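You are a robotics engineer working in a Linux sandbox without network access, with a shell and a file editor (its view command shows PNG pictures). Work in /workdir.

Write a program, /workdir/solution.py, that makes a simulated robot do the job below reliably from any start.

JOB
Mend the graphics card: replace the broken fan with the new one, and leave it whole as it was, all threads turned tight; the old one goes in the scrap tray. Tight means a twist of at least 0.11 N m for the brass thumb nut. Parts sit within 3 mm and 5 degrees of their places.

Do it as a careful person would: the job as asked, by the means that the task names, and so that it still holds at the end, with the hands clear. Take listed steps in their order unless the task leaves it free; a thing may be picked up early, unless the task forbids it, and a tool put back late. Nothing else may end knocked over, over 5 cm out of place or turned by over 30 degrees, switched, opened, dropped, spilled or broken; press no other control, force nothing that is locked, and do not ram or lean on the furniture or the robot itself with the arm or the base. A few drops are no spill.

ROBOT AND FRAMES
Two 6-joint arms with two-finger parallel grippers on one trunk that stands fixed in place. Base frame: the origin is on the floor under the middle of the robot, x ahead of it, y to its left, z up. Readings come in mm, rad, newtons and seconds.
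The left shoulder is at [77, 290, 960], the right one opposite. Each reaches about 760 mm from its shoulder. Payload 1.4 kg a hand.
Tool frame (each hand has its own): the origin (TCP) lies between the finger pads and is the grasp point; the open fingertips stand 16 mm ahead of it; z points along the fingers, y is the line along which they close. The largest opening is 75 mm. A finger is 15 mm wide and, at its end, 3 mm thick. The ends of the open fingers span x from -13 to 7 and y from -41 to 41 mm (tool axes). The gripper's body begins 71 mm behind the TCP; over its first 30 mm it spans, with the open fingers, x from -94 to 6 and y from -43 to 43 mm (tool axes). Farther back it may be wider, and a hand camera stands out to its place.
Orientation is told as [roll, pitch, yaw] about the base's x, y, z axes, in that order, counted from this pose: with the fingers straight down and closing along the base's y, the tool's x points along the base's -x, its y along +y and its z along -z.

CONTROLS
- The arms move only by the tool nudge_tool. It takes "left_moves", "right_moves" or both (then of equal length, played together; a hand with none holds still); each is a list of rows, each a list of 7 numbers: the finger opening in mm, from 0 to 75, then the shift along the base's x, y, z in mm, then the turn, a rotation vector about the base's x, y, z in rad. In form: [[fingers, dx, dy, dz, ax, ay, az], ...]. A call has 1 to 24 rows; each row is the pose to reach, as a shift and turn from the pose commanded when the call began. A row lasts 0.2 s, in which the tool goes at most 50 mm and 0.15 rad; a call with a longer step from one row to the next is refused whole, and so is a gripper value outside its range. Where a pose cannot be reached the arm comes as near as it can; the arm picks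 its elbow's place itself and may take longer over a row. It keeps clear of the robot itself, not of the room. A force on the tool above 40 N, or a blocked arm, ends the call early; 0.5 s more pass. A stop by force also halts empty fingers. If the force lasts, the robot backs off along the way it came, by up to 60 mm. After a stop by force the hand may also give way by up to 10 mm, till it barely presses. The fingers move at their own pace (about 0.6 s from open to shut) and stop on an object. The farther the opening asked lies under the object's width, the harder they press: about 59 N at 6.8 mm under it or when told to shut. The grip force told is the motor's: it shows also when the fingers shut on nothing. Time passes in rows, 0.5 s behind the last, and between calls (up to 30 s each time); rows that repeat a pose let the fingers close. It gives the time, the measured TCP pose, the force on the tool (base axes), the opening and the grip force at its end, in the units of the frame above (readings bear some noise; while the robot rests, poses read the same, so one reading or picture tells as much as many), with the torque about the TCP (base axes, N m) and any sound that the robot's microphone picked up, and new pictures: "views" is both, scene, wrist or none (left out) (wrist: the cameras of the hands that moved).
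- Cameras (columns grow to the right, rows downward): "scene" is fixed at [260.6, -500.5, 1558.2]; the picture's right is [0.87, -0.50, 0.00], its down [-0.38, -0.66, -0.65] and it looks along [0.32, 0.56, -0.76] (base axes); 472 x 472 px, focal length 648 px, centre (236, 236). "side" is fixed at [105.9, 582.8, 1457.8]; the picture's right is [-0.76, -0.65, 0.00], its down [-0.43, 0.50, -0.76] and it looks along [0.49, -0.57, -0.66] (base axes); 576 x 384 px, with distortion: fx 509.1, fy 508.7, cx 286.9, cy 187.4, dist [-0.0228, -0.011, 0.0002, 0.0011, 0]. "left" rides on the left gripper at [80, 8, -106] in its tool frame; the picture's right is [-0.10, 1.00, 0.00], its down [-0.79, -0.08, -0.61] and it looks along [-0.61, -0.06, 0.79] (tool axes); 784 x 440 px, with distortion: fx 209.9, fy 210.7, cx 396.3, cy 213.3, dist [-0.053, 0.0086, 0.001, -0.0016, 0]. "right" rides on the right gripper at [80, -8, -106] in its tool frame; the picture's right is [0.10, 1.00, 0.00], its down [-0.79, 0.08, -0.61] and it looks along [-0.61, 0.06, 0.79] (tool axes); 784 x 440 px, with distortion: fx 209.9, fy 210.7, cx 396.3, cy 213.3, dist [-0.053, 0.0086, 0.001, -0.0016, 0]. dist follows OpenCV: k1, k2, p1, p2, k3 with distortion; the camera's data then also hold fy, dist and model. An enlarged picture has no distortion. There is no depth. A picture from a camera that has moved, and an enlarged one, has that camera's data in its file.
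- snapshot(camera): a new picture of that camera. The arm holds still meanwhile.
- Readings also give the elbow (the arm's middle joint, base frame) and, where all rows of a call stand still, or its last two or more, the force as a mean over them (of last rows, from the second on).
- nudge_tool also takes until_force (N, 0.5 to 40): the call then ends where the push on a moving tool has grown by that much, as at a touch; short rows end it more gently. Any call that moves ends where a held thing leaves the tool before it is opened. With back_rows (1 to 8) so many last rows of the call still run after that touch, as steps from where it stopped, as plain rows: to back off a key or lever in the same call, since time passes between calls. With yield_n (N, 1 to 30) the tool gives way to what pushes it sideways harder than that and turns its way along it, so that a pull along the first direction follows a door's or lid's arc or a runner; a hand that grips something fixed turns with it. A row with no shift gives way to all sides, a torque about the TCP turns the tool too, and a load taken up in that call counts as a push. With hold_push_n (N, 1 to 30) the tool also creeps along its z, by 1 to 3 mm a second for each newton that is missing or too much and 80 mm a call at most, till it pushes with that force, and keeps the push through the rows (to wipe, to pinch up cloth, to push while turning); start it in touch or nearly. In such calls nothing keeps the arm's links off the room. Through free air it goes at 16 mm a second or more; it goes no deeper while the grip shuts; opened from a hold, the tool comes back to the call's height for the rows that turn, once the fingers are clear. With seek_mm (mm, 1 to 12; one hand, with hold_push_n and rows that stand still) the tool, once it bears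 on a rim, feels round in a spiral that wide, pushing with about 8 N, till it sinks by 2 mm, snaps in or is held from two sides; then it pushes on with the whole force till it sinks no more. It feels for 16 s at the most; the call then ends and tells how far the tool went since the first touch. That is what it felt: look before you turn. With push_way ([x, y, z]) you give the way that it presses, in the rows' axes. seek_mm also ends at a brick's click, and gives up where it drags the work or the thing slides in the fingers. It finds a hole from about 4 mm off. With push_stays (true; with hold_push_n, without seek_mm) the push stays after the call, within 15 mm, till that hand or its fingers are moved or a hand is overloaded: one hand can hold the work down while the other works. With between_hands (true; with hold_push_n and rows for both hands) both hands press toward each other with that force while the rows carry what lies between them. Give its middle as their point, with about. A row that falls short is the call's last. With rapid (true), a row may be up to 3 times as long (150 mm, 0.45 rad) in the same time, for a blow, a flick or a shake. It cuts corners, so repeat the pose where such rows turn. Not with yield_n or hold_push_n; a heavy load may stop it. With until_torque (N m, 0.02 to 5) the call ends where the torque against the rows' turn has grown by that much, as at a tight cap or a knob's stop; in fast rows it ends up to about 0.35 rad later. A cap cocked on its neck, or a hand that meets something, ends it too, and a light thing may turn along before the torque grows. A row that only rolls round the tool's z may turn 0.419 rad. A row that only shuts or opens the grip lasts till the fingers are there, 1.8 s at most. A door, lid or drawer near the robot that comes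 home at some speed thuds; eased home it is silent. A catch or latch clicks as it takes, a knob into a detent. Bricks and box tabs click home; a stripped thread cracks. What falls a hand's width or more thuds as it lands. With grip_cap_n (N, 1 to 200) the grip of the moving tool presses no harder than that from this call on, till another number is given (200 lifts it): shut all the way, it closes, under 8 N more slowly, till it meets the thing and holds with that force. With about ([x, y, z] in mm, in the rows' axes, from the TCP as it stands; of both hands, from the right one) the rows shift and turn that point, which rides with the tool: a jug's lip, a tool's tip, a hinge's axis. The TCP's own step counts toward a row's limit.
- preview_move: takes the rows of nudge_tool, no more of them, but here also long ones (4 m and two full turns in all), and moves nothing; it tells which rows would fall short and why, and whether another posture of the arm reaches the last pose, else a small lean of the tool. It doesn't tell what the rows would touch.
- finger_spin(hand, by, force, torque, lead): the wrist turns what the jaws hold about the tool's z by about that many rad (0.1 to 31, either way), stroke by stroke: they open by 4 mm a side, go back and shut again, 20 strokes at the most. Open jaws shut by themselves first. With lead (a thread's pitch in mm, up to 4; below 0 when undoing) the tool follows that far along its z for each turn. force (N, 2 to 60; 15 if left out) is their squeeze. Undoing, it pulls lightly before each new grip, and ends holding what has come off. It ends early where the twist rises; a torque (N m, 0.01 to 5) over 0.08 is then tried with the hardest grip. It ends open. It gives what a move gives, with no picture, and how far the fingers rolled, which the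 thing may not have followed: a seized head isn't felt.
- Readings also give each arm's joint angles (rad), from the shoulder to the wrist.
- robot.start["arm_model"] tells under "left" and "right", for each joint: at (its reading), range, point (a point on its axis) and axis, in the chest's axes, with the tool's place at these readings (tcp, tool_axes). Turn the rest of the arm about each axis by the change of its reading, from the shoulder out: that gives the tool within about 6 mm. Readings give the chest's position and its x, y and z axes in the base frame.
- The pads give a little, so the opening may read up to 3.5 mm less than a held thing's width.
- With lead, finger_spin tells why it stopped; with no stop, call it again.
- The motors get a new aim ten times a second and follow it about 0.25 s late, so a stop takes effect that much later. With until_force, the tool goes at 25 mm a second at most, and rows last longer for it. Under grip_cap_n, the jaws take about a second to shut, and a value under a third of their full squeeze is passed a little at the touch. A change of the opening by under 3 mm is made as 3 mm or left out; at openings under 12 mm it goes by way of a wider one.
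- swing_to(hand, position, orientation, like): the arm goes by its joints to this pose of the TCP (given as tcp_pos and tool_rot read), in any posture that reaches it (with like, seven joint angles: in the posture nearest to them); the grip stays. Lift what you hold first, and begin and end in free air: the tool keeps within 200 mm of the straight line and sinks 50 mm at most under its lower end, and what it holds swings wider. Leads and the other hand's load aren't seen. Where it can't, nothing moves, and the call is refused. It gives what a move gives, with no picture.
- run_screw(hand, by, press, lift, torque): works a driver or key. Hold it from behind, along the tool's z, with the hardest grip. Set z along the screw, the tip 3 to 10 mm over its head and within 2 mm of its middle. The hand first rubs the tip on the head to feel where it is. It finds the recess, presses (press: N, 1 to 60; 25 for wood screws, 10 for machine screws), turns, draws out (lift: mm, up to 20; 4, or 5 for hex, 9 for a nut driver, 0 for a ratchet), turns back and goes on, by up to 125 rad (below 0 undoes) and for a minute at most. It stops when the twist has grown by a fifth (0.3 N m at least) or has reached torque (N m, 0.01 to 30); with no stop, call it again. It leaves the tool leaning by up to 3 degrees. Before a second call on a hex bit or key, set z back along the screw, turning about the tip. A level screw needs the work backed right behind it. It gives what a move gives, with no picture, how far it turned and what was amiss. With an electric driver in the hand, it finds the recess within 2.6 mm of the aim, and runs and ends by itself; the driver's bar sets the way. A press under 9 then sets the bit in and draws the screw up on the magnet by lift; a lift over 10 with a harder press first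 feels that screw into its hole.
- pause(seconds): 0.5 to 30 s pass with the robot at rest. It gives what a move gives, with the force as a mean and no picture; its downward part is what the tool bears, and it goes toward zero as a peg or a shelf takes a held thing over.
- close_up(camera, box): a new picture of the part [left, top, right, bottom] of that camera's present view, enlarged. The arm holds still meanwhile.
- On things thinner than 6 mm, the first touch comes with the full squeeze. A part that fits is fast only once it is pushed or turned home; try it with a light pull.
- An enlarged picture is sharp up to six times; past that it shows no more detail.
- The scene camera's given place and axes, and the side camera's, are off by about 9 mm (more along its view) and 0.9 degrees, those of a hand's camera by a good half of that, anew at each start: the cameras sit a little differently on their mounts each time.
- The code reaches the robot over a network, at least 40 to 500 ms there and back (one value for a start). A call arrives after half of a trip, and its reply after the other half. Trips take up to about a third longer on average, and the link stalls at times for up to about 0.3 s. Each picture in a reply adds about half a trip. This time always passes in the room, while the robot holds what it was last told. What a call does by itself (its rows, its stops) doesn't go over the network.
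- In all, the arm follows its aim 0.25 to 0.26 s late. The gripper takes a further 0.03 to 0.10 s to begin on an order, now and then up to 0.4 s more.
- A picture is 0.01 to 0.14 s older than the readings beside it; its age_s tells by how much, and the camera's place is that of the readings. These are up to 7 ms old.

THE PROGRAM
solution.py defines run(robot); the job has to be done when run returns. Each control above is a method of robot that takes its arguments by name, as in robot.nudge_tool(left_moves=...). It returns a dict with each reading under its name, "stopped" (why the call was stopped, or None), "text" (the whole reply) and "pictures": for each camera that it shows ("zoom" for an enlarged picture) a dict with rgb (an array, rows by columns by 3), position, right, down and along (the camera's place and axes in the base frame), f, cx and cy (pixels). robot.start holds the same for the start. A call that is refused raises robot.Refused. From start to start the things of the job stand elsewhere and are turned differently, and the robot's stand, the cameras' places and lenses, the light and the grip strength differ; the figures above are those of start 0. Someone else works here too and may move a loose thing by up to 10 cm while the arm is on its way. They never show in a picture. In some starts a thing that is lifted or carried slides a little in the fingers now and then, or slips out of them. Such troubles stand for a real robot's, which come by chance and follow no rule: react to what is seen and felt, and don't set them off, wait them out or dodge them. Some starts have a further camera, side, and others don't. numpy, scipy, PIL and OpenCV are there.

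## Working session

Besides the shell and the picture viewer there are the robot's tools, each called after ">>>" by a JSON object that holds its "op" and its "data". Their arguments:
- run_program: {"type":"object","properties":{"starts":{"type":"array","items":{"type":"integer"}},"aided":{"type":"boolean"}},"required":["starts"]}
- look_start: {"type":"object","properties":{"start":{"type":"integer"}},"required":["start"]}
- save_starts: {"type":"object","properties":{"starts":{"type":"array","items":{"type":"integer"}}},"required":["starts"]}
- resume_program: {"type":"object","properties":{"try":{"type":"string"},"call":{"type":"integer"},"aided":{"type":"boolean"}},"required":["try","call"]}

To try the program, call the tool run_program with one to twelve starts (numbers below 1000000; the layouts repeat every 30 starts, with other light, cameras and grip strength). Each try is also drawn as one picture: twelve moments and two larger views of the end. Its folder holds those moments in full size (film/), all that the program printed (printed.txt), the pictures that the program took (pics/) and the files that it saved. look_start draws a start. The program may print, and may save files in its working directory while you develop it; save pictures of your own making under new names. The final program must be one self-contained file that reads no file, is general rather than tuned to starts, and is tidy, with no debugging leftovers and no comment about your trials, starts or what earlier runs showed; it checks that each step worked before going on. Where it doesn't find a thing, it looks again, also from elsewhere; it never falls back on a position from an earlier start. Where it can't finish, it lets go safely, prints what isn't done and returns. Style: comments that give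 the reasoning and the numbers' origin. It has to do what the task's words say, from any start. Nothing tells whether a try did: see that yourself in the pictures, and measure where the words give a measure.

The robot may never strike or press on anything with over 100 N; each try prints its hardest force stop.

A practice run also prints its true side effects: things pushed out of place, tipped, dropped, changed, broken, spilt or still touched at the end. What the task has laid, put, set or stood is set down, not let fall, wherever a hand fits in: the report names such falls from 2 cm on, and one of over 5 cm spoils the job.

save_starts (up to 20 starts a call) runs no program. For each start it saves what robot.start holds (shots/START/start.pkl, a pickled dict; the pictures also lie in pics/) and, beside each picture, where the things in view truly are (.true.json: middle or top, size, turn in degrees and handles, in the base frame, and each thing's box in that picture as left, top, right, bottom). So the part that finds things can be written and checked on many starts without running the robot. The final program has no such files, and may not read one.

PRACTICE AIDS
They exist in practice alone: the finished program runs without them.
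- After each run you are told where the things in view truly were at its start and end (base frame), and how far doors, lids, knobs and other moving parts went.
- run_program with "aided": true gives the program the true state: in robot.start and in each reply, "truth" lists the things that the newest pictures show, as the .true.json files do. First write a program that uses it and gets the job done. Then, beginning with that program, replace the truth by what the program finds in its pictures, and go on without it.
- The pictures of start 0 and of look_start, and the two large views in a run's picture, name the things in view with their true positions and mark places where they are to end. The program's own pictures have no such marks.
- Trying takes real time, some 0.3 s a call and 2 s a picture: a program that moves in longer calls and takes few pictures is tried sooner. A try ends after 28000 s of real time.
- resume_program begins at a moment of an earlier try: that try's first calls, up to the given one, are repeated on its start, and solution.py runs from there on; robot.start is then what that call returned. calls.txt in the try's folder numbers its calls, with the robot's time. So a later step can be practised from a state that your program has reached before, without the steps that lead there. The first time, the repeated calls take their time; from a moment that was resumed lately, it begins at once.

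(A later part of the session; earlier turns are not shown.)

```bash
cd /workdir && ls && wc -l src/*.py && cat src/20_arm.py
```

```text
b.sh
dev
ed.py
f.sh
jumps.py
lay.py
m.png
m1.png
m2.png
mont.py
overview.txt
pics
runs
seg.sh
shots
solution.py
src
src_c10
src_c5
src_c6
src_c7
src_c8
src_c9
src_old
st.py
start0
t.py
t1.py
t10.py
t11.py
t12.py
t13.py
t2.py
t3.py
t4.py
t5.py
t6.py
t7.py
t8.py
t9.py
  104 src/00_geom.py
  245 src/10_vision.py
  282 src/15_things.py
  409 src/20_arm.py
   91 src/30_table.py
  404 src/40_hands.py
  421 src/50_job.py
 1956 total


# ---------------------------------------------------------------- the arms

REACH = 0.975  # of the arm's length; a straighter elbow no longer moves the hand in and out


class Trouble(Exception):
    """A step that could not be done."""


class Link:
    """The robot, its arms and its newest readings."""

    def __init__(self, robot):
        self.robot, self.readings = robot, robot.start
        self.arms = [Arm(self, side) for side in ("left", "right")]

    def call(self, name, **arguments):
        try:
            reply = getattr(self.robot, name)(**arguments)
        except self.robot.Refused as why:
            raise Trouble(f"{name} was refused: {why}") from why
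        if "left_tcp_pos" in reply:
            self.readings = reply
        return reply


class Camera:
    """A camera that is fixed in the room."""

    def __init__(self, link, name):
        self.link, self.name = link, name
        self.wide = View(link.robot.start["pictures"][name])

    @property
    def pose(self):
        return self.wide.pose

    def view(self, reply):
        view = View(next(iter(reply["pictures"].values())))
        view.pose = self.pose
        return view

    def snapshot(self):
        return self.view(self.link.call("snapshot", camera=self.name))

    def close_up(self, points):
        """An enlarged picture that holds these points (base frame)."""
        size = np.array([self.wide.width, self.wide.height])
        spots = self.wide.project(apply(inv(self.pose), points))
        low, high = np.clip(spots.min(0), 0, size - 40), np.clip(spots.max(0), 40, size)
        box = [int(v) for v in (*low, *np.maximum(high, low + 20))]
        return self.view(self.link.call("close_up", camera=self.name, box=box))


class HandCamera(Camera):
    """A camera that rides on a hand. The hand is masked out of its views."""

    def __init__(self, arm):
        super().__init__(arm.link, arm.side)
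        self.arm = arm
        self.seat = self.seat_as_told = inv(arm.read_pose()) @ self.wide.pose

    @property
    def pose(self):
        return self.arm.pose @ self.seat

    def view(self, reply):
        view = super().view(reply)
        outlines = [apply(inv(self.seat), outline) for outline in finger_outlines(self.arm.gap)]
        return view.without(np.max([view.area(outline) for outline in outlines], 0))

    def calibrate(self):
        """Find the camera's true seat on the hand from the open fingers in the middle of its
        picture, and tell whether that worked. The seat is off by about 5 mm and half a degree."""
        told, edges = inv(self.seat_as_told), finger_edges(self.arm.gap)
        view = super().view(self.link.call("close_up", camera=self.name, box=[306, 170, 486, 270]))
        fit = max((Fit(view, lambda eye: edges, told @ at(0.8 * across, y, 0.6 * across),
                       (8, 8, 8, 0.008, 0.008, 0.008), (30, 20, 12, 8, 5, 3, 2), told)
                   for across in (-9, -4.5, 0, 4.5, 9) for y in (-7, 0, 7)), key=lambda fit: fit.count)
        self.seat = inv(fit.pose)
        return fit.share > SURE


class Chain:
    """The kinematics that robot.start tells for one arm."""
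    JOINTS = [0, 1, 3, 4, 5, 6]  # the third of the seven listed joints does not move

    def __init__(self, model, chest):
        self.zero = np.array(model["at"])[self.JOINTS]
        self.limits = np.array(model["range"])[self.JOINTS]
        self.points = np.array(model["point"])[self.JOINTS] + chest
        axes = np.array(model["axis"])[self.JOINTS]
        self.axes = axes / np.linalg.norm(axes, axis=1)[:, None]
        u, _, v = np.linalg.svd(np.array(model["tool_axes"]).T)
        self.tool = frame(u @ v, np.array(model["tcp"]) + chest)
        self.foot = self.points[0, :2]
        self.wrist = apply(inv(self.tool), self.points[3])
        upper, fore = np.diff(self.points[1:4], axis=0)
        self.length = np.linalg.norm(upper) + np.linalg.norm(fore)
        # Past straight, the elbow would stick on its wrong side. Keeping 0.2 rad off costs 3 mm of reach.
        self.limits[2, 0] = self.zero[2] - np.arctan2(np.linalg.norm(np.cross(upper, fore)), upper @ fore) + 0.2

    def forward(self, q, slopes=False):
        pose, axes, points = np.eye(4), [], []
        for axis, point, angle in zip(self.axes, self.points, q - self.zero):
            axes.append(pose[:3, :3] @ axis)
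            points.append(apply(pose, point))
            turn = rot(axis * angle)
            pose = pose @ frame(turn, point - turn @ point)
        pose = pose @ self.tool
        if not slopes:
            return pose
        return pose, np.r_[np.cross(axes, pose[:3, 3] - points).T, np.transpose(axes)]

    def inverse(self, goal, q):
        """Joint angles for a pose, and by how much they miss it (1 rad counts as 300 mm)."""
        weights = np.array([1, 1, 1, 300, 300, 300.0])
        for _ in range(40):
            pose, slopes = self.forward(q, True)
            miss = gap_between(goal, pose) * weights
            if np.linalg.norm(miss) < 0.01:
                break
            slopes *= weights[:, None]
            step = np.linalg.solve(slopes.T @ slopes + 50 * np.eye(6), slopes.T @ miss)
            moved = np.clip(q + step * min(1, 0.4 / abs(step).max()), *self.limits.T)
            if abs(moved - q).max() < 1e-6:
                break
            q = moved
        return q, np.linalg.norm(miss)

    def bearing(self, place):
        return np.arctan2(place[1] - self.foot[1], place[0] - self.foot[0])

    def roll(self, pose):
        """How far a tool that points about downward is turned from the arm's bearing."""
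        return wrap(np.arctan2(-pose[0, 1], pose[1, 1]) - self.bearing(pose[:3, 3]))

    def wrist_place(self, pose):
        """How far out and up from the shoulder the wrist is at this pose, in arm's lengths."""
        wrist, shoulder = apply(pose, self.wrist), self.points[1]
        out = np.linalg.norm(wrist[:2] - self.foot) - np.linalg.norm(shoulder[:2] - self.foot)
        return np.array([out, wrist[2] - shoulder[2]]) / self.length

    def stretch(self, pose):
        return np.hypot(*self.wrist_place(pose))

    def reaches(self, pose, roll=np.pi):
        """Whether the arm can take this pose with its wrist rolled by at most so much."""
        out, up = self.wrist_place(pose)
        if not 0.45 < np.hypot(out, up) <= REACH:  # nearer in, the hand is too close to the trunk
            return False
        bearing = self.bearing(apply(pose, self.wrist + [0, 0, 74]))  # where the last two joints cross
        turned = rot([0, 0, -bearing]) @ pose[:3, :3]
        pitch = np.arctan2(turned[0, 2], -turned[2, 2])
        forearm = np.arctan2(up, out) - np.arccos(np.hypot(out, up))  # it is about as long as the upper arm
        # The wrist's stop lies at 0.2 rad, and the elbow meets the trunk 1.2 rad inward.
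        return (forearm - pitch < 0.12 and -np.sign(self.foot[1]) * bearing < 1.05
                and -turned[:, 0] @ [np.cos(pitch), 0, np.sin(pitch)] >= np.cos(roll))

    def canted(self, pose, cants):
        """The pose, tipped towards one finger by the first of these angles that brings it within reach."""
        axis = np.cross([0, 0, 1], pose[:3, 1])
        poses = (frame(rot(cant * axis) @ pose[:3, :3], pose[:3, 3]) for cant in cants)
        return next(filter(self.reaches, poses), pose)

    def drawn_in(self, pose):
        """The pose, drawn towards the arm's foot as far as it takes to bring it within reach."""
        inward = self.foot - pose[:2, 3]
        return next(filter(self.reaches, (at(*(share * inward)) @ pose for share in np.arange(0, 0.3, 0.01))), pose)


class Arm:
    """One arm, driven by where its fingers truly are rather than by where they are read."""

    # How far each joint trails its command before friction lets it go, and the play between its
    # motor and its link (half widths, measured with small steps in free air).
    DEAD_BAND = np.array([0.34, 1.2, 0.68, 0.6, 0.7, 0.72]) * DEG
    BIAS = np.array([0.05, -0.1, -0.15, 0, 0.02, 0.02]) * DEG
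    PLAY = np.array([0.15, 0, 0, 0.07, 0.09, 0.06]) * DEG  # gravity keeps the arm's own links to one side

    # Spread of the unknown errors: six joint offsets, the shoulder's height, the hand's seat on
    # the wrist (six), and last the x, y and heading of the thing that is being looked at.
    SPREAD = np.r_[[1.5 * DEG] * 6, 6, [0.8] * 3, [0.3 * DEG] * 3, 100, 100, 1]

    def __init__(self, link, side):
        self.link, self.side = link, side
        start = link.robot.start
        self.chain = Chain(start["arm_model"][side], start["chest position"])
        self.errors, self.doubt = np.zeros(16), np.diag(self.SPREAD ** 2)
        self.landmark, self.taught = None, False
        self.lead = np.zeros(6)   # command minus reading, per joint
        self.play = np.zeros(6)   # reading minus link, per joint
        self.q = self.read_joints()
        self.opening = min(75.0, self.gap)
        self.camera = HandCamera(self)
        self.held = None

    # ---- where it is

    def reading(self, name):
        return self.link.readings[f"{self.side}_{name}"]

    def read_pose(self):
        roll, pitch, yaw = self.reading("tool_rot")
        turn = rot([0, 0, yaw]) @ rot([0, pitch, 0]) @ rot([roll, 0, 0])
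        return frame(turn, self.reading("tcp_pos")) @ DOWN

    def read_joints(self):
        # The pose is told more finely than the joint angles are.
        told = np.array(self.reading("joint angles"))[Chain.JOINTS]
        return self.chain.inverse(self.read_pose(), told)[0]

    def pose_with(self, errors):
        bent = self.chain.forward(self.q - self.play + errors[:6])
        return at(z=errors[6]) @ bent @ twist(errors[7:13])

    @property
    def pose(self):
        return self.pose_with(self.errors)

    @property
    def gap(self):
        return self.reading("finger_gap")

    def joints_for(self, pose, near):
        """The readings (without play) at which the tool truly has this pose, and the miss."""
        bent = at(z=-self.errors[6]) @ pose @ inv(twist(self.errors[7:13]))
        q, miss = self.chain.inverse(bent, near + self.errors[:6])
        return q - self.errors[:6], miss

    def learn(self, thing, fit):
        """Kalman update of the arm's errors from the sight of a thing that lies flat.

        Its height and level are known. Its place is taken, in this order, to be just what it was
        at the last update, about where it was last seen, or anywhere."""
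        def misfit(step):
            errors = self.errors + step
            lies = thing.lying(*errors[13:])
            return untwist(inv(lies) @ self.pose_with(errors) @ self.camera.seat @ fit.pose)

        if isinstance(thing, (Nut, Tray)) or (self.taught and fit.share < SURE):  # these show their tilt poorly
            return
        noise = np.diag(np.r_[[0.7] * 3, [0.25 * DEG] * 3] ** 2 + (3 * fit.doubt) ** 2)
        places = [(None, None)] * (self.landmark is thing)
        places += [(thing.pose, (8, 8, 3 * DEG))] * (thing.pose is not None)
        for pose, spread in places + [(self.camera.pose @ fit.pose, self.SPREAD[13:])]:
            if pose is not None:
                self.errors[13:] = pose[0, 3], pose[1, 3], yaw_of(pose)
                self.doubt[13:], self.doubt[:, 13:] = 0, 0
                self.doubt[13:, 13:] = np.diag(np.square(spread))
            miss, slopes = jacobian(misfit, self.SPREAD * 1e-4)
            weight = np.linalg.inv(slopes @ self.doubt @ slopes.T + noise)
            if miss @ weight @ miss < 22:  # chi-square of six values, passed once in a thousand
                gain = self.doubt @ slopes.T @ weight
                self.errors -= gain @ miss
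                self.doubt -= gain @ slopes @ self.doubt
                self.doubt[:6, :6] += np.eye(6) * (0.02 * DEG) ** 2  # sag changes with posture
                self.landmark, self.taught = thing, True
                return
        self.landmark = None

    # ---- moving

    def lead_for(self, q, way):
        """How much further the joints are commanded to make them go this way (-1 to 1 each).
        The shoulder takes 0.4 degrees more to lift for each 100 mm that the wrist is farther out."""
        reach = np.linalg.norm(apply(self.chain.forward(q), self.chain.wrist)[:2] - self.chain.foot)
        load = np.array([0, 0.002 * DEG * (reach - 355), 0, 0, 0, 0])
        return way * (self.DEAD_BAND + load) + self.BIAS - load

    def send(self, rows, rapid=False):
        """Play rows of (opening, joint aims, how much further each joint is commanded)."""
        limits = np.array([47, 0.145]) * (3 if rapid else 1)  # just under a row's
        last, steps = self.q + self.lead, []
        for opening, aim, lead in rows:
            step = gap_between(self.chain.forward(aim + lead), self.chain.forward(last))
            # Near full stretch a fast elbow outruns the shoulder, and the hand dips.
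            elbow = abs(aim + lead - last)[2]
            count = int(max(*np.linalg.norm(step.reshape(2, 3), axis=1) / limits, elbow / 0.1)) + 1
            steps += [(opening, aim, command) for command in np.linspace(last, aim + lead, count + 1)[1:]]
            last = aim + lead
        for first in range(0, len(steps), 24):
            openings, aims, commands = zip(*steps[first:first + 24])
            origin, command = self.chain.forward(self.q + self.lead), commands[-1]
            moves = [[float(opening), *gap_between(self.chain.forward(q), origin).tolist()]
                     for opening, q in zip(openings, commands)]
            reply = self.link.call("nudge_tool", **{f"{self.side}_moves": moves}, rapid=rapid)
            stop = reply["stopped"] or next((key for key in reply if "out of reach" in key), None)
            before, self.q, self.opening = self.q, self.read_joints(), openings[-1]
            for step in np.diff([before, *(() if stop else aims[:-1]), self.q], axis=0):
                self.play = np.clip(self.play + step, -self.PLAY, self.PLAY)
            self.lead = command - self.q
            if stop:
                for arm in self.link.arms:
                    arm.command_anew()
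                raise Trouble(f"the {self.side} arm stopped: {stop}")

    def command_anew(self):
        """Rows count from the last command, and a stop of either arm changes those of both. A
        swing to where the arm stands makes it known again."""
        command = self.read_joints()
        with contextlib.suppress(Trouble):
            self.link.call("swing_to", hand=self.side, position=self.reading("tcp_pos"),
                           orientation=self.reading("tool_rot"), like=self.reading("joint angles"))
        self.q = self.read_joints()
        self.lead = command - self.q

    def follow(self, poses, opening=None, rapid=False):
        """Go through these true poses, each joint led by its dead band in the way that it goes.

        With an opening the fingers go there first, while the arm pushes no way."""
        q, rows, way = self.q - self.play, [], np.clip(self.lead / self.DEAD_BAND, -1, 1)
        if opening is None:
            opening = self.opening
        else:
            way, idle = 0, self.lead_for(q, 0)
            rows = [(self.opening, self.q, idle)] * 2 + [(opening, self.q, idle)]
        if opening == 0:
            self.landmark = None  # shut fingers move things
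        for pose in poses:
            aim, miss = self.joints_for(pose, q)
            if miss > (5 if pose is poses[-1] else 30):  # on the way, a joint may skirt its limit
                raise Trouble(f"the {self.side} arm cannot reach {pose[:3, 3].round()}")
            way = np.clip(way + (aim - q) / (0.1 * DEG), -1, 1)
            rows.append((opening, aim + way * self.PLAY, self.lead_for(aim, way)))
            q = aim
        rest = rows[-1:] * (2 if len(poses) > 1 else 0)  # lets the joints stop before they are read
        self.send(rows + rest, rapid)

    def fingers(self, opening):
        self.follow([], opening)

    def line(self, goal, step, start=None):
        """Poses on the straight way to goal; the wrist turns round by the side it can."""
        start = self.pose if start is None else start
        headings = [self.chain.bearing(pose[:3, 3]) + self.chain.roll(pose) for pose in (start, goal)]
        leans = [rot([0, 0, -h]) @ pose[:3, :3] for h, pose in zip(headings, (start, goal))]
        lean, shift = rotvec(leans[1] @ leans[0].T), goal[:3, 3] - start[:3, 3]
        turn = headings[1] - headings[0]
        count = int(max(np.linalg.norm(shift) / step, np.hypot(np.linalg.norm(lean), turn) / 0.12)) + 1
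        return [frame(rot([0, 0, headings[0] + s * turn]) @ rot(s * lean) @ leans[0],
                      start[:3, 3] + s * shift) for s in np.arange(1, count + 1) / count]

    def move(self, goal, step=10.0, opening=None):
        self.follow(self.line(goal, step), opening)

    def slopes(self, point):
        """How a point of the tool shifts, and the tool turns, with each joint."""
        pose, slopes = self.chain.forward(self.q, True)
        slopes[:3] += np.cross(slopes[3:].T, pose[:3, :3] @ point).T
        return slopes

    def slant(self, point):
        """How far a point of the tool goes in x and y for each mm that the shoulder lifts it."""
        way = self.slopes(point)[:3, 1]
        return way[:2] / way[2]

    def dip(self, depth):
        """Lower the tool by the shoulder alone. Joints that start one after the other make it
        stray by 1 to 3 mm; this way is slanted, but known exactly."""
        shoulder = np.eye(6)[1]
        goal = self.q - shoulder * depth / self.slopes((0, 0, 0))[2, 1]
        aims = np.linspace(self.q, goal, int(depth / 1.2) + 2)
        self.send([(self.opening, aim, self.lead_for(aim, np.sign(aim - self.q))) for aim in aims])
        # Its friction varies by some mm, so what it fell short by is commanded on top.
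        aims = np.linspace(self.q, self.q + shoulder * (goal - self.q), 4)
        self.send([(self.opening, aim, self.lead) for aim in aims[1:]])

    def touch_down(self):
        """Go down in short steps till the tool no longer follows."""
        for _ in range(40):
            before = self.pose
            self.move(at(z=-8) @ before, 2.5)
            if self.pose[2, 3] > before[2, 3] - 3:
                return

    def settle(self, goal, slack, point=(0, 0, 0), tries=10, slant=(0, 0)):
        """Bring a point of the tool within slack (sideways, height, tilt, heading) of its goal,
        where sideways counts from the line of this slant. Gives the number of tries that it took.

        A joint that moves lands with a scatter of about 0.15 degrees, so each try moves as few
        joints as will do and leaves the rest stuck in the middle of their dead bands."""
        weights = np.eye(6)
        weights[:2, 2] -= slant
        weights /= np.array(slack)[[0, 0, 1, 2, 2, 3], None]
        choices = [np.array(c) for c in itertools.product((False, True), repeat=6) if any(c)]
        for done in range(tries):
            miss = weights @ gap_between(goal @ at(*point), self.pose @ at(*point))
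            if abs(miss).max() < 1:
                return done
            if np.linalg.norm(self.reading("contact_force")) > 22:  # friction alone reads up to 15 N
                raise Trouble(f"the {self.side} hand bears on something")
            slopes = weights @ self.slopes(point)
            best, step = np.inf, None
            for moved in choices:
                part = np.linalg.lstsq(slopes[:, moved], miss, rcond=None)[0]
                cost = (np.sum((miss - slopes[:, moved] @ part) ** 2)
                        + np.sum((slopes[:, moved] * 0.07 * DEG) ** 2))
                if cost < best:
                    best, step = cost, np.zeros(6)
                    step[moved] = part
            way = np.sign(step)
            step *= min(1, 2.5 * DEG / abs(step).max())
            aim = np.clip(self.q + step + abs(way) * (way * self.PLAY - self.play), *self.chain.limits.T)
            lead = self.lead_for(aim, 0.9 * way)
            self.send([(self.opening, aim, np.where(way * (self.lead - lead) > 0, self.lead, lead))])
        return tries
```

```bash
cd /workdir && cat src/50_job.py
```

```text
# ---------------------------------------------------------------- the job

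STROKE = 4.0           # the wrist's roll allows 4.2 rad about a vertical axis
ROLL_FRICTION = 0.075  # the twist that is read while the wrist turns freely
TIGHT = 0.175          # 0.11 N m are asked; the rest covers the readings' noise of 0.025 N m
STEP = 0.15            # once a nut is seated, a turn this long adds about 0.055 N m
PRESS = 10             # aiming so much too low presses with about 6 N, and the mat holds the card


class Repair(Bench):
    """The steps of the repair. Each can be begun again after a trouble."""

    def __init__(self, robot):
        super().__init__(robot)
        self.home = None  # where the card lay at first
        self.counter_drag = np.zeros(2)

    def survey(self):
        """Locate the hands' cameras, map the mat, and find the things."""
        wanted = [self.card, self.card.new_fan, self.tray]
        self.park_both()
        for arm in self.arms:
            if not arm.camera.calibrate():
                self.travel(arm, self.viewpoints(arm)[3])
                if not arm.camera.calibrate():
                    raise Trouble(f"the {arm.side} camera does not show the fingers")
        for thing in wanted:
            thing.missing = thing.pose is None
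        for arm in self.arms[::-1]:
            for viewpoint in self.viewpoints(arm)[:2]:
                self.look_round(arm, viewpoint, wanted)
        self.find(wanted)
        self.home = level(self.card.pose, TABLE + self.card.height)

    # ---- the card's place

    def workable(self, pose, spare):
        """Whether the left hand can turn all round both studs of a card that lies here, with so
        many mm to spare. The nuts need the hand upright, and that reaches only about 480 mm from
        the arm's foot."""
        arm = self.left
        hand = np.concatenate(hand_points(Nut.opening))
        for nut in self.card.nuts:
            poses = [self.over_nut(nut, roll, pose) for roll in np.linspace(-STROKE / 2, STROKE / 2, 7)]
            if not 0.5 < arm.chain.stretch(poses[3]) < REACH - spare / arm.chain.length:
                return False
            if self.ground.headroom(np.concatenate([apply(p, hand) for p in poses]), [], 4 + spare) < 5:
                return False
        return True

    def bring_card_near(self):
        """Move the card, if need be, to the nearest place where it can be worked on."""
        card = self.card
        if not self.workable(card.pose, 8):  # turning the nuts drags it about so far
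            for margin, turns in ((ELBOW_ROOM, (0, -20, 20, -45, 45)), (5, np.arange(-90, 91, 15))):
                spots = self.spots(card, card.pose[:3, 3], yaw_of(card.pose) + np.array(turns) * DEG, margin)
                # 12 mm more allow for where it comes to lie.
                goals = list(itertools.islice((spot for spot in spots if self.workable(spot, 20)), 6))
                if self.plan(card, goals, self.arms).strain < np.inf:
                    break
            self.set_down(*self.fetch(card, goals, self.arms))
        self.study_card()

    def study_card(self):
        """Views of the card from widely different postures calibrate the arm for the fine work."""
        card = self.card
        for x, z, roll in ((0, 100, 0), (-50, 60, -1.5), (50, 60, 1.5)):
            place = card.pose @ at(x, 0, z)
            self.travel(self.left, at(*place[:3, 3], self.left.chain.bearing(place[:3, 3]) + roll) @ DOWN)
            self.locate(self.left, card)

    def work_on_card(self, step, part):
        """Do a step, but first fetch the card back if it has been moved out of reach."""
        card = self.card
        if not self.workable(card.pose, 0):
            if card.shroud.fitted and not any(nut.fitted for nut in card.nuts):
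                self.take_off(card.shroud)  # the card cannot be lifted by a loose shroud
            self.bring_card_near()
        elif card.seen_by is not self.left.camera:  # the two arms' reckonings differ by up to 25 mm
            self.study_card()
        step(part)

    def put_card_back(self):
        """Bring the card home if it has been moved, or has swung round with a tight nut. Up to
        about half of the 5 cm and 30 degrees that are allowed, that is not worth another lift."""
        card = self.card
        card.missing = True
        self.find([card])
        off = inv(self.home) @ card.pose
        if np.hypot(*off[:2, 3]) > 30 or abs(yaw_of(off)) > 15 * DEG:
            self.set_down(*self.fetch(card, [self.home], self.arms))

    # ---- parts on the card

    def look_on_card(self, part):
        """See the card and a part over it in one picture, so that the arm's errors drop out.
        Gives the part's pose."""
        arm, card = self.left, self.card
        pose = arm.pose @ part.in_hand if arm.held else card.pose @ part.seat
        view = arm.camera.close_up(np.r_[apply(card.pose, card.body(5)), apply(pose, part.body(5))])
        if arm.held:
            pose = arm.pose @ part.in_hand if self.look_in_hand(arm, view) else None
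        elif not isinstance(part, Nut):  # a nut on its stud is kept track of by counting its turns
            fit = self.match(view, part, [pose], 7.5)
            pose = view.pose @ fit.pose if fit else None
        if pose is not None:
            view = view.without(part.covers(view, inv(view.pose) @ pose))
            fit = self.match(view, card, [level(card.pose) @ at(yaw=turn) for turn in (0, -0.05, 0.05)], 7.5)
            if fit:
                card.put(view.pose @ fit.pose)
                return pose
        self.locate(arm, card, stray=4)
        raise Trouble(f"the {part.name} is not seen clearly on the card")

    def seats(self, part):
        """The poses in which a part fits the card. The shroud goes on the way it came off."""
        ways = 1 if part is self.card.shroud else part.ways
        return [part.seat @ at(yaw=2 * np.pi * way / ways) for way in range(ways)]

    def outlook(self, nut, seat):
        """How well the hand's camera sees the card while it brings the nut to this seat. From
        beyond the card's end, the fingers hide most of it."""
        tool = self.card.pose @ seat @ inv(nut.in_hand)
        inward, roll = tool[:3, 0] @ (self.card.pose - tool)[:3, 3] / STUD_X, abs(self.left.chain.roll(tool))
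        return min(inward, 0.6) - 0.1 * roll if roll < STROKE / 2 - 0.1 else -np.inf

    def gauge(self, nut, seat):
        """Stand the held nut on the shroud, beside its stud. Its distance from the camera, which
        so small a thing shows poorly, is then that of the shroud."""
        arm, card = self.left, self.card
        # On the side nearer to the arm, and so far off that the fingers clear the stud by 4 mm.
        aside = np.copysign(19, card.pose[:2, 1] @ (arm.chain.foot - (card.pose @ seat)[:2, 3]))

        def beside(z):
            return card.pose @ at(0, aside, z) @ seat @ inv(nut.in_hand)

        self.travel(arm, beside(nut.clear + 14))
        self.look_on_card(nut)
        arm.move(beside(nut.clear + 4))
        arm.settle(beside(nut.clear + 4), ROUGH)
        arm.move(beside(-6), 2)
        self.look_on_card(nut)
        seen = inv(card.pose) @ arm.pose @ nut.in_hand
        eye = apply(inv(card.pose), arm.camera.pose[:3, 3])
        nut.in_hand = inv(arm.pose) @ card.pose @ along_ray(eye, seen, nut.middle, nut.height / 2)

    def lower_onto_pins(self, part, depth):
        """Fetch a part and lower it over its pins, till it stands depth above its seat."""
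        arm, card = self.left, self.card
        _, goal = self.fetch(part, [card.pose @ seat for seat in self.seats(part)], [arm], LEANS[:1])
        seat = inv(card.pose) @ goal
        # The pins' chamfers catch about 1.3 mm; the heading may use 0.5 mm of that at the ends.
        slack = np.array([0.6, 1.5, 1.5 * DEG, 0.5 / part.high[0] if part.period else 0.1])

        def above(z, aside=(0, 0)):
            return card.pose @ seat @ at(*aside, z) @ inv(part.in_hand)

        def off_seat():
            self.look_on_card(part)
            return (inv(card.pose @ seat) @ arm.pose @ part.in_hand)[:3, 3]

        if isinstance(part, Nut):
            seat = max(self.seats(part), key=functools.partial(self.outlook, part))
            self.gauge(part, seat)
        self.travel(arm, above(part.clear + 16))
        self.look_on_card(part)
        taken = part.in_hand
        arm.move(above(part.clear + 6), 6)
        for shift in ((0, 0), (0, 0), (1, 0), (-1, 0), (0, 1), (0, -1)):
            for _ in range(8):
                self.look_on_card(part)
                slid = untwist(inv(taken) @ part.in_hand)
                if np.linalg.norm(slid[3:5]) > 6 * DEG or (not part.period and np.linalg.norm(slid[:3]) > 2):
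                    raise Trouble(f"the {part.name} has slid in the fingers")
                # It starts 2.5 mm up the slanted way that passes through the pins' tips.
                bottom = apply(part.in_hand, (0, 0, -part.height))
                slant = arm.slant(bottom)
                start = at(*(2.5 * slant + arm.pose[:2, :2] @ shift)) @ above(part.clear + 2.5)
                if not arm.settle(start, slack, bottom, 2, slant):
                    break
            arm.dip(6)
            arm.move(above(depth - 5), 1.5)
            off = off_seat()
            if isinstance(part, Nut):
                # On the stud's tip it stands only 3.3 mm higher, and would fall when let go. Pushed
                # across the stud, it then drops in or slides away, while one that is in stays.
                arm.move(above(depth - 5, -3 * off[:2] / np.linalg.norm(off[:2])), 1.5)
                off = off_seat()
            if off[2] < depth + 1.7 and np.linalg.norm(off[:2]) < 1.8:
                return
            arm.move(at(z=5) @ arm.pose, 2)
        raise Trouble(f"the {part.name} does not go onto its pins")

    def fit(self, part):
        """Put a fan or the shroud on, and see that it sits well within the 3 mm and 5 degrees asked."""
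        arm, card = self.left, self.card
        self.lower_onto_pins(part, 0)
        self.let_go(arm)
        arm.move(at(z=28) @ arm.pose, 5)
        part.put(self.look_on_card(part))
        off = min((untwist(inv(card.pose @ seat) @ part.pose) for seat in self.seats(part)), key=lambda d: abs(d[5]))
        if np.linalg.norm(off[:3]) > 2 or np.linalg.norm(off[3:]) > 3 * DEG:
            raise Trouble(f"the {part.name} does not sit right")
        part.fitted = True
        if part is card.shroud:
            self.note_shroud_seat()

    def note_shroud_seat(self):
        """The shroud has a millimetre of play on its studs, and from now on the studs are found
        mostly by its outline. So see where it has come to lie on the board."""
        card, shroud = self.card, self.card.shroud
        view = self.view_of(self.left.camera, card, apply(card.pose, card.body(5)))
        top = Fit(view, shroud.edges, inv(view.pose) @ shroud.pose, (3, 3, 3, 0.03, 0.03, 0.03), (3, 2, 2))
        board = Fit(view, card.round_shroud, top.pose, (0.6, 0.6, 0.01, 1e-4, 1e-4, 0.5 * DEG), (5, 4, 3, 2, 2))
        shroud.seat = inv(board.pose) @ top.pose

    def take_off(self, part):
        """Take a nut or the shroud off the card, and set it down on the mat."""
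        if part.fitted and isinstance(part, Nut):
            self.unscrew(part)
        elif part.fitted or self.card.distance(apply(part.pose, part.underside())).min() < 5:  # or fell back on
            self.fetch(part, [part.pose], [self.left] if part.fitted else self.arms)
        for arm in self.arms:
            if arm.held:
                self.put_aside(arm)

    def scrap_old_fan(self):
        fan, tray = self.card.old_fan, self.tray

        def middle(yaw):
            return at(*apply(tray.pose, (0, 0, tray.floor + fan.height)), yaw)

        def inside():
            return tray.distance(apply(fan.pose, fan.body(3))).max() == 0

        if inside():  # it has slipped in, unless the tray has been moved
            self.scan(fan.seen_by, fan.seen_by.snapshot(), tray)
        if not inside():
            arm, goal = self.fetch(fan, [middle(yaw) for yaw in np.arange(12) * 30 * DEG], self.arms)
            self.travel(arm, at(z=40) @ goal @ inv(fan.in_hand))
            self.locate(arm, tray)
            self.set_down(arm, middle(yaw_of(goal)))
            self.locate(arm, fan)
        if not inside():
            raise Trouble("the broken fan is not inside the tray")

    # ---- the nuts

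    def over_nut(self, nut, roll, card_pose=None):
        """The tool's pose on a nut on its stud, turned so far from the arm's bearing."""
        top = (self.card.pose if card_pose is None else card_pose) @ nut.seat @ at(z=nut.rise)
        return top @ nut.grip(self.left.chain.bearing(top[:3, 3]) + roll - yaw_of(top), 0)

    def take_hold(self, nut, roll):
        """Shut the fingers on a nut on its stud, at this roll."""
        arm, goal, up = self.left, self.over_nut(nut, roll), at(z=nut.depth + 7)
        if np.linalg.norm(gap_between(goal, arm.pose)[:3]) < 15:
            # The fingers stray by up to 8 mm in a quick swing, so they swing back above the nut.
            back = [up @ self.over_nut(nut, r) for r in np.linspace(arm.chain.roll(arm.pose), roll, 13)]
            arm.follow(arm.line(back[0], 6) + back, nut.opening, rapid=True)
            self.look_on_card(nut)
            # A stroke ends some mm off its start and drags the card; the next one aims against that.
            dragged = (self.over_nut(nut, roll) - goal)[:2, 3]
            self.counter_drag = np.clip(self.counter_drag - 0.7 * dragged, -4, 4)
        else:
            self.travel(arm, at(z=10) @ up @ goal, nut.opening)
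            self.locate(arm, self.card)
        arm.settle(up @ self.over_nut(nut, roll), (3.5, 12, 3 * DEG, 5 * DEG))
        arm.move(self.over_nut(nut, roll), 4)
        arm.settle(self.over_nut(nut, roll), (1.2, 1.5, 1.5 * DEG, 3 * DEG))
        arm.fingers(0)
        if arm.gap < nut.width / 2:
            nut.fitted, nut.missing = False, True
            raise Trouble(f"the {nut.name} is not on its stud")

    def turn_nut(self, nut, angle, press=0.0):
        """Turn about the stud with shut fingers, following the thread and aiming press mm lower."""
        arm, stud, tip = self.left, self.card.pose @ nut.seat, (0, 0, FINGER_TIP)
        # It starts where the fingertips are, but upright, or the tilts of many short turns add up.
        upright = self.over_nut(nut, arm.chain.roll(arm.pose))
        start = at(*(apply(arm.pose, tip) - apply(upright, tip))) @ upright
        climb = nut.pitch / (2 * np.pi)
        turns = np.linspace(0, angle, int(abs(angle) / 0.23) + 3)[1:]
        poses = [at(*(abs(turn) / STROKE * self.counter_drag)) @ stud @ at(z=turn * climb - press, yaw=turn)
                 @ inv(stud) @ start for turn in turns]
        arm.follow(poses, rapid=True)
        if not self.grips(arm, nut):
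            raise Trouble(f"the fingers are not on the {nut.name}")
        turned = arm.chain.roll(arm.pose) - arm.chain.roll(start)
        nut.rise = np.clip(nut.rise + climb * turned, 0, nut.thread + 0.4)

    def lifts_off(self, nut):
        """Try a light pull: either the nut leaves its stud, or the card's end comes along."""
        arm, card = self.left, self.card
        self.look_on_card(nut)
        held, stud, pull = arm.pose, card.pose @ nut.seat, 0
        for _ in range(3):  # the card's weight holds the soft arm back by up to 7 mm
            lift = arm.pose[2, 3] - held[2, 3]
            if lift < 9:
                pull += 12 - lift
                arm.move(at(z=pull) @ held, 1.5)
        view = self.view_of(arm.camera, card, apply(card.pose, card.body(12)))
        fit = self.match(view, card, [card.pose, at(z=5) @ card.pose], 7.5)
        if not fit or (view.pose @ fit.pose @ nut.seat)[2, 3] > stud[2, 3] + 4:
            arm.move(at(z=-3) @ held, 1.5)
            return False
        nut.put(arm.pose @ inv(held) @ stud @ at(z=nut.thread))
        self.hold(arm, nut)
        arm.move(at(z=10) @ arm.pose, 3)
        return True

    def unscrew(self, nut):
        """Undo a nut, and end holding it. The card is pressed onto the mat while the nut is tight."""
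        self.counter_drag = np.zeros(2)
        for _ in range(16):  # the thread takes ten strokes of 0.5 mm
            self.take_hold(nut, -STROKE / 2)
            if nut.rise < 0.2:
                self.turn_nut(nut, 6 * STEP, PRESS)
            # Left at the very end of its thread it may bind, and a long turn would take the card round.
            for _ in range(10 if nut.rise > nut.thread else 0):
                self.turn_nut(nut, STEP)
                if -self.left.reading("wrist_torque")[2] - ROLL_FRICTION > TIGHT:
                    raise Trouble(f"the {nut.name} binds")
            self.turn_nut(nut, STROKE / 2 - self.left.chain.roll(self.left.pose))
            if nut.rise > nut.thread + 0.2 and self.lifts_off(nut):
                return
        raise Trouble(f"the {nut.name} does not come off")

    def stroke_makes_tight(self, nut):
        """Screw the nut on as far as the wrist goes, unless it comes tight before that.

        A long turn would strip a tight nut or take the card round with it, so the last of the
        thread goes in short steps, and the twist is read after each."""
        arm, twists = self.left, []
        while (rest := arm.chain.roll(arm.pose) + STROKE / 2) > STEP:
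            free = (nut.rise - 0.12) * 2 * np.pi / nut.pitch
            if free > STEP:
                self.turn_nut(nut, -min(rest, free), press=1)
                continue
            self.turn_nut(nut, -STEP, PRESS)
            twists.append(arm.reading("wrist_torque")[2] - ROLL_FRICTION)
            # Where the card slips first, the mean of five readings is sure with less to spare.
            if sum(twists[-2:]) / 2 > TIGHT or sum(twists[-5:]) / 5 > TIGHT - 0.035:
                return True
            if sum(twist > 0.07 for twist in twists) > 10:
                raise Trouble(f"the {nut.name} bears only {np.mean(twists[-5:]):.2f} N m")
        return False

    def screw_on(self, nut):
        """Set a nut on its stud, unless it is there already, and turn it tight."""
        arm, self.counter_drag = self.left, np.zeros(2)
        if not self.card.shroud.fitted:
            self.fit(self.card.shroud)
        if nut.fitted:
            self.take_hold(nut, STROKE / 2)
        else:
            self.lower_onto_pins(nut, nut.thread)
            arm.held = nut.in_hand = None
            nut.fitted, nut.rise = True, nut.thread
        for _ in range(16):
            if self.stroke_makes_tight(nut):
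                arm.move(at(z=30) @ arm.pose, 5, nut.opening)
                return
            self.take_hold(nut, STROKE / 2)
        raise Trouble(f"the {nut.name} does not come tight")

    # ---- all of it

    def steps(self):
        card = self.card

        def each(words, step, parts):
            return [(f"{words} the {part.name}", functools.partial(self.work_on_card, step, part)) for part in parts]

        return [("find the card, the new fan and the tray", self.survey),
                ("bring the card within reach", self.bring_card_near),
                *each("take off", self.take_off, [*card.nuts, card.shroud]),
                ("put the broken fan in the scrap tray", self.scrap_old_fan),
                *each("fit", self.fit, [card.new_fan, card.shroud]),
                *each("screw on", self.screw_on, card.nuts),
                ("put the card back", self.put_card_back),
                ("take the hands clear", self.park_both)]

    def attempt(self, name, step):
        """Do a step, setting things right after each trouble, and tell whether it got done."""
        for tries in range(8):
            try:
                if tries:
                    self.recover()
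                step()
                return True
            except Trouble as why:
                print(f"Trying to {name}: {why}.")
        return False

    def give_up(self):
        """Put down what is held and take the hands clear, as far as that can be done."""
        for thing in self.things:
            thing.missing = False
        with contextlib.suppress(Trouble):
            self.recover()
        for arm in self.arms:
            with contextlib.suppress(Trouble):
                if arm.held:  # no free spot took it, so it stays on whatever lies below
                    arm.touch_down()
                    self.let_go(arm)
                    arm.move(at(z=HOVER) @ arm.pose)
                self.park(arm)


def run(robot):
    repair = Repair(robot)
    steps = repair.steps()
    for done, (name, step) in enumerate(steps):
        if not repair.attempt(name, step):
            repair.give_up()
            print("Not done:", "; ".join(name for name, _ in steps[done:]))
            return
    print("The fan is replaced, both nuts are tight, and the broken fan is in the scrap tray.")
```

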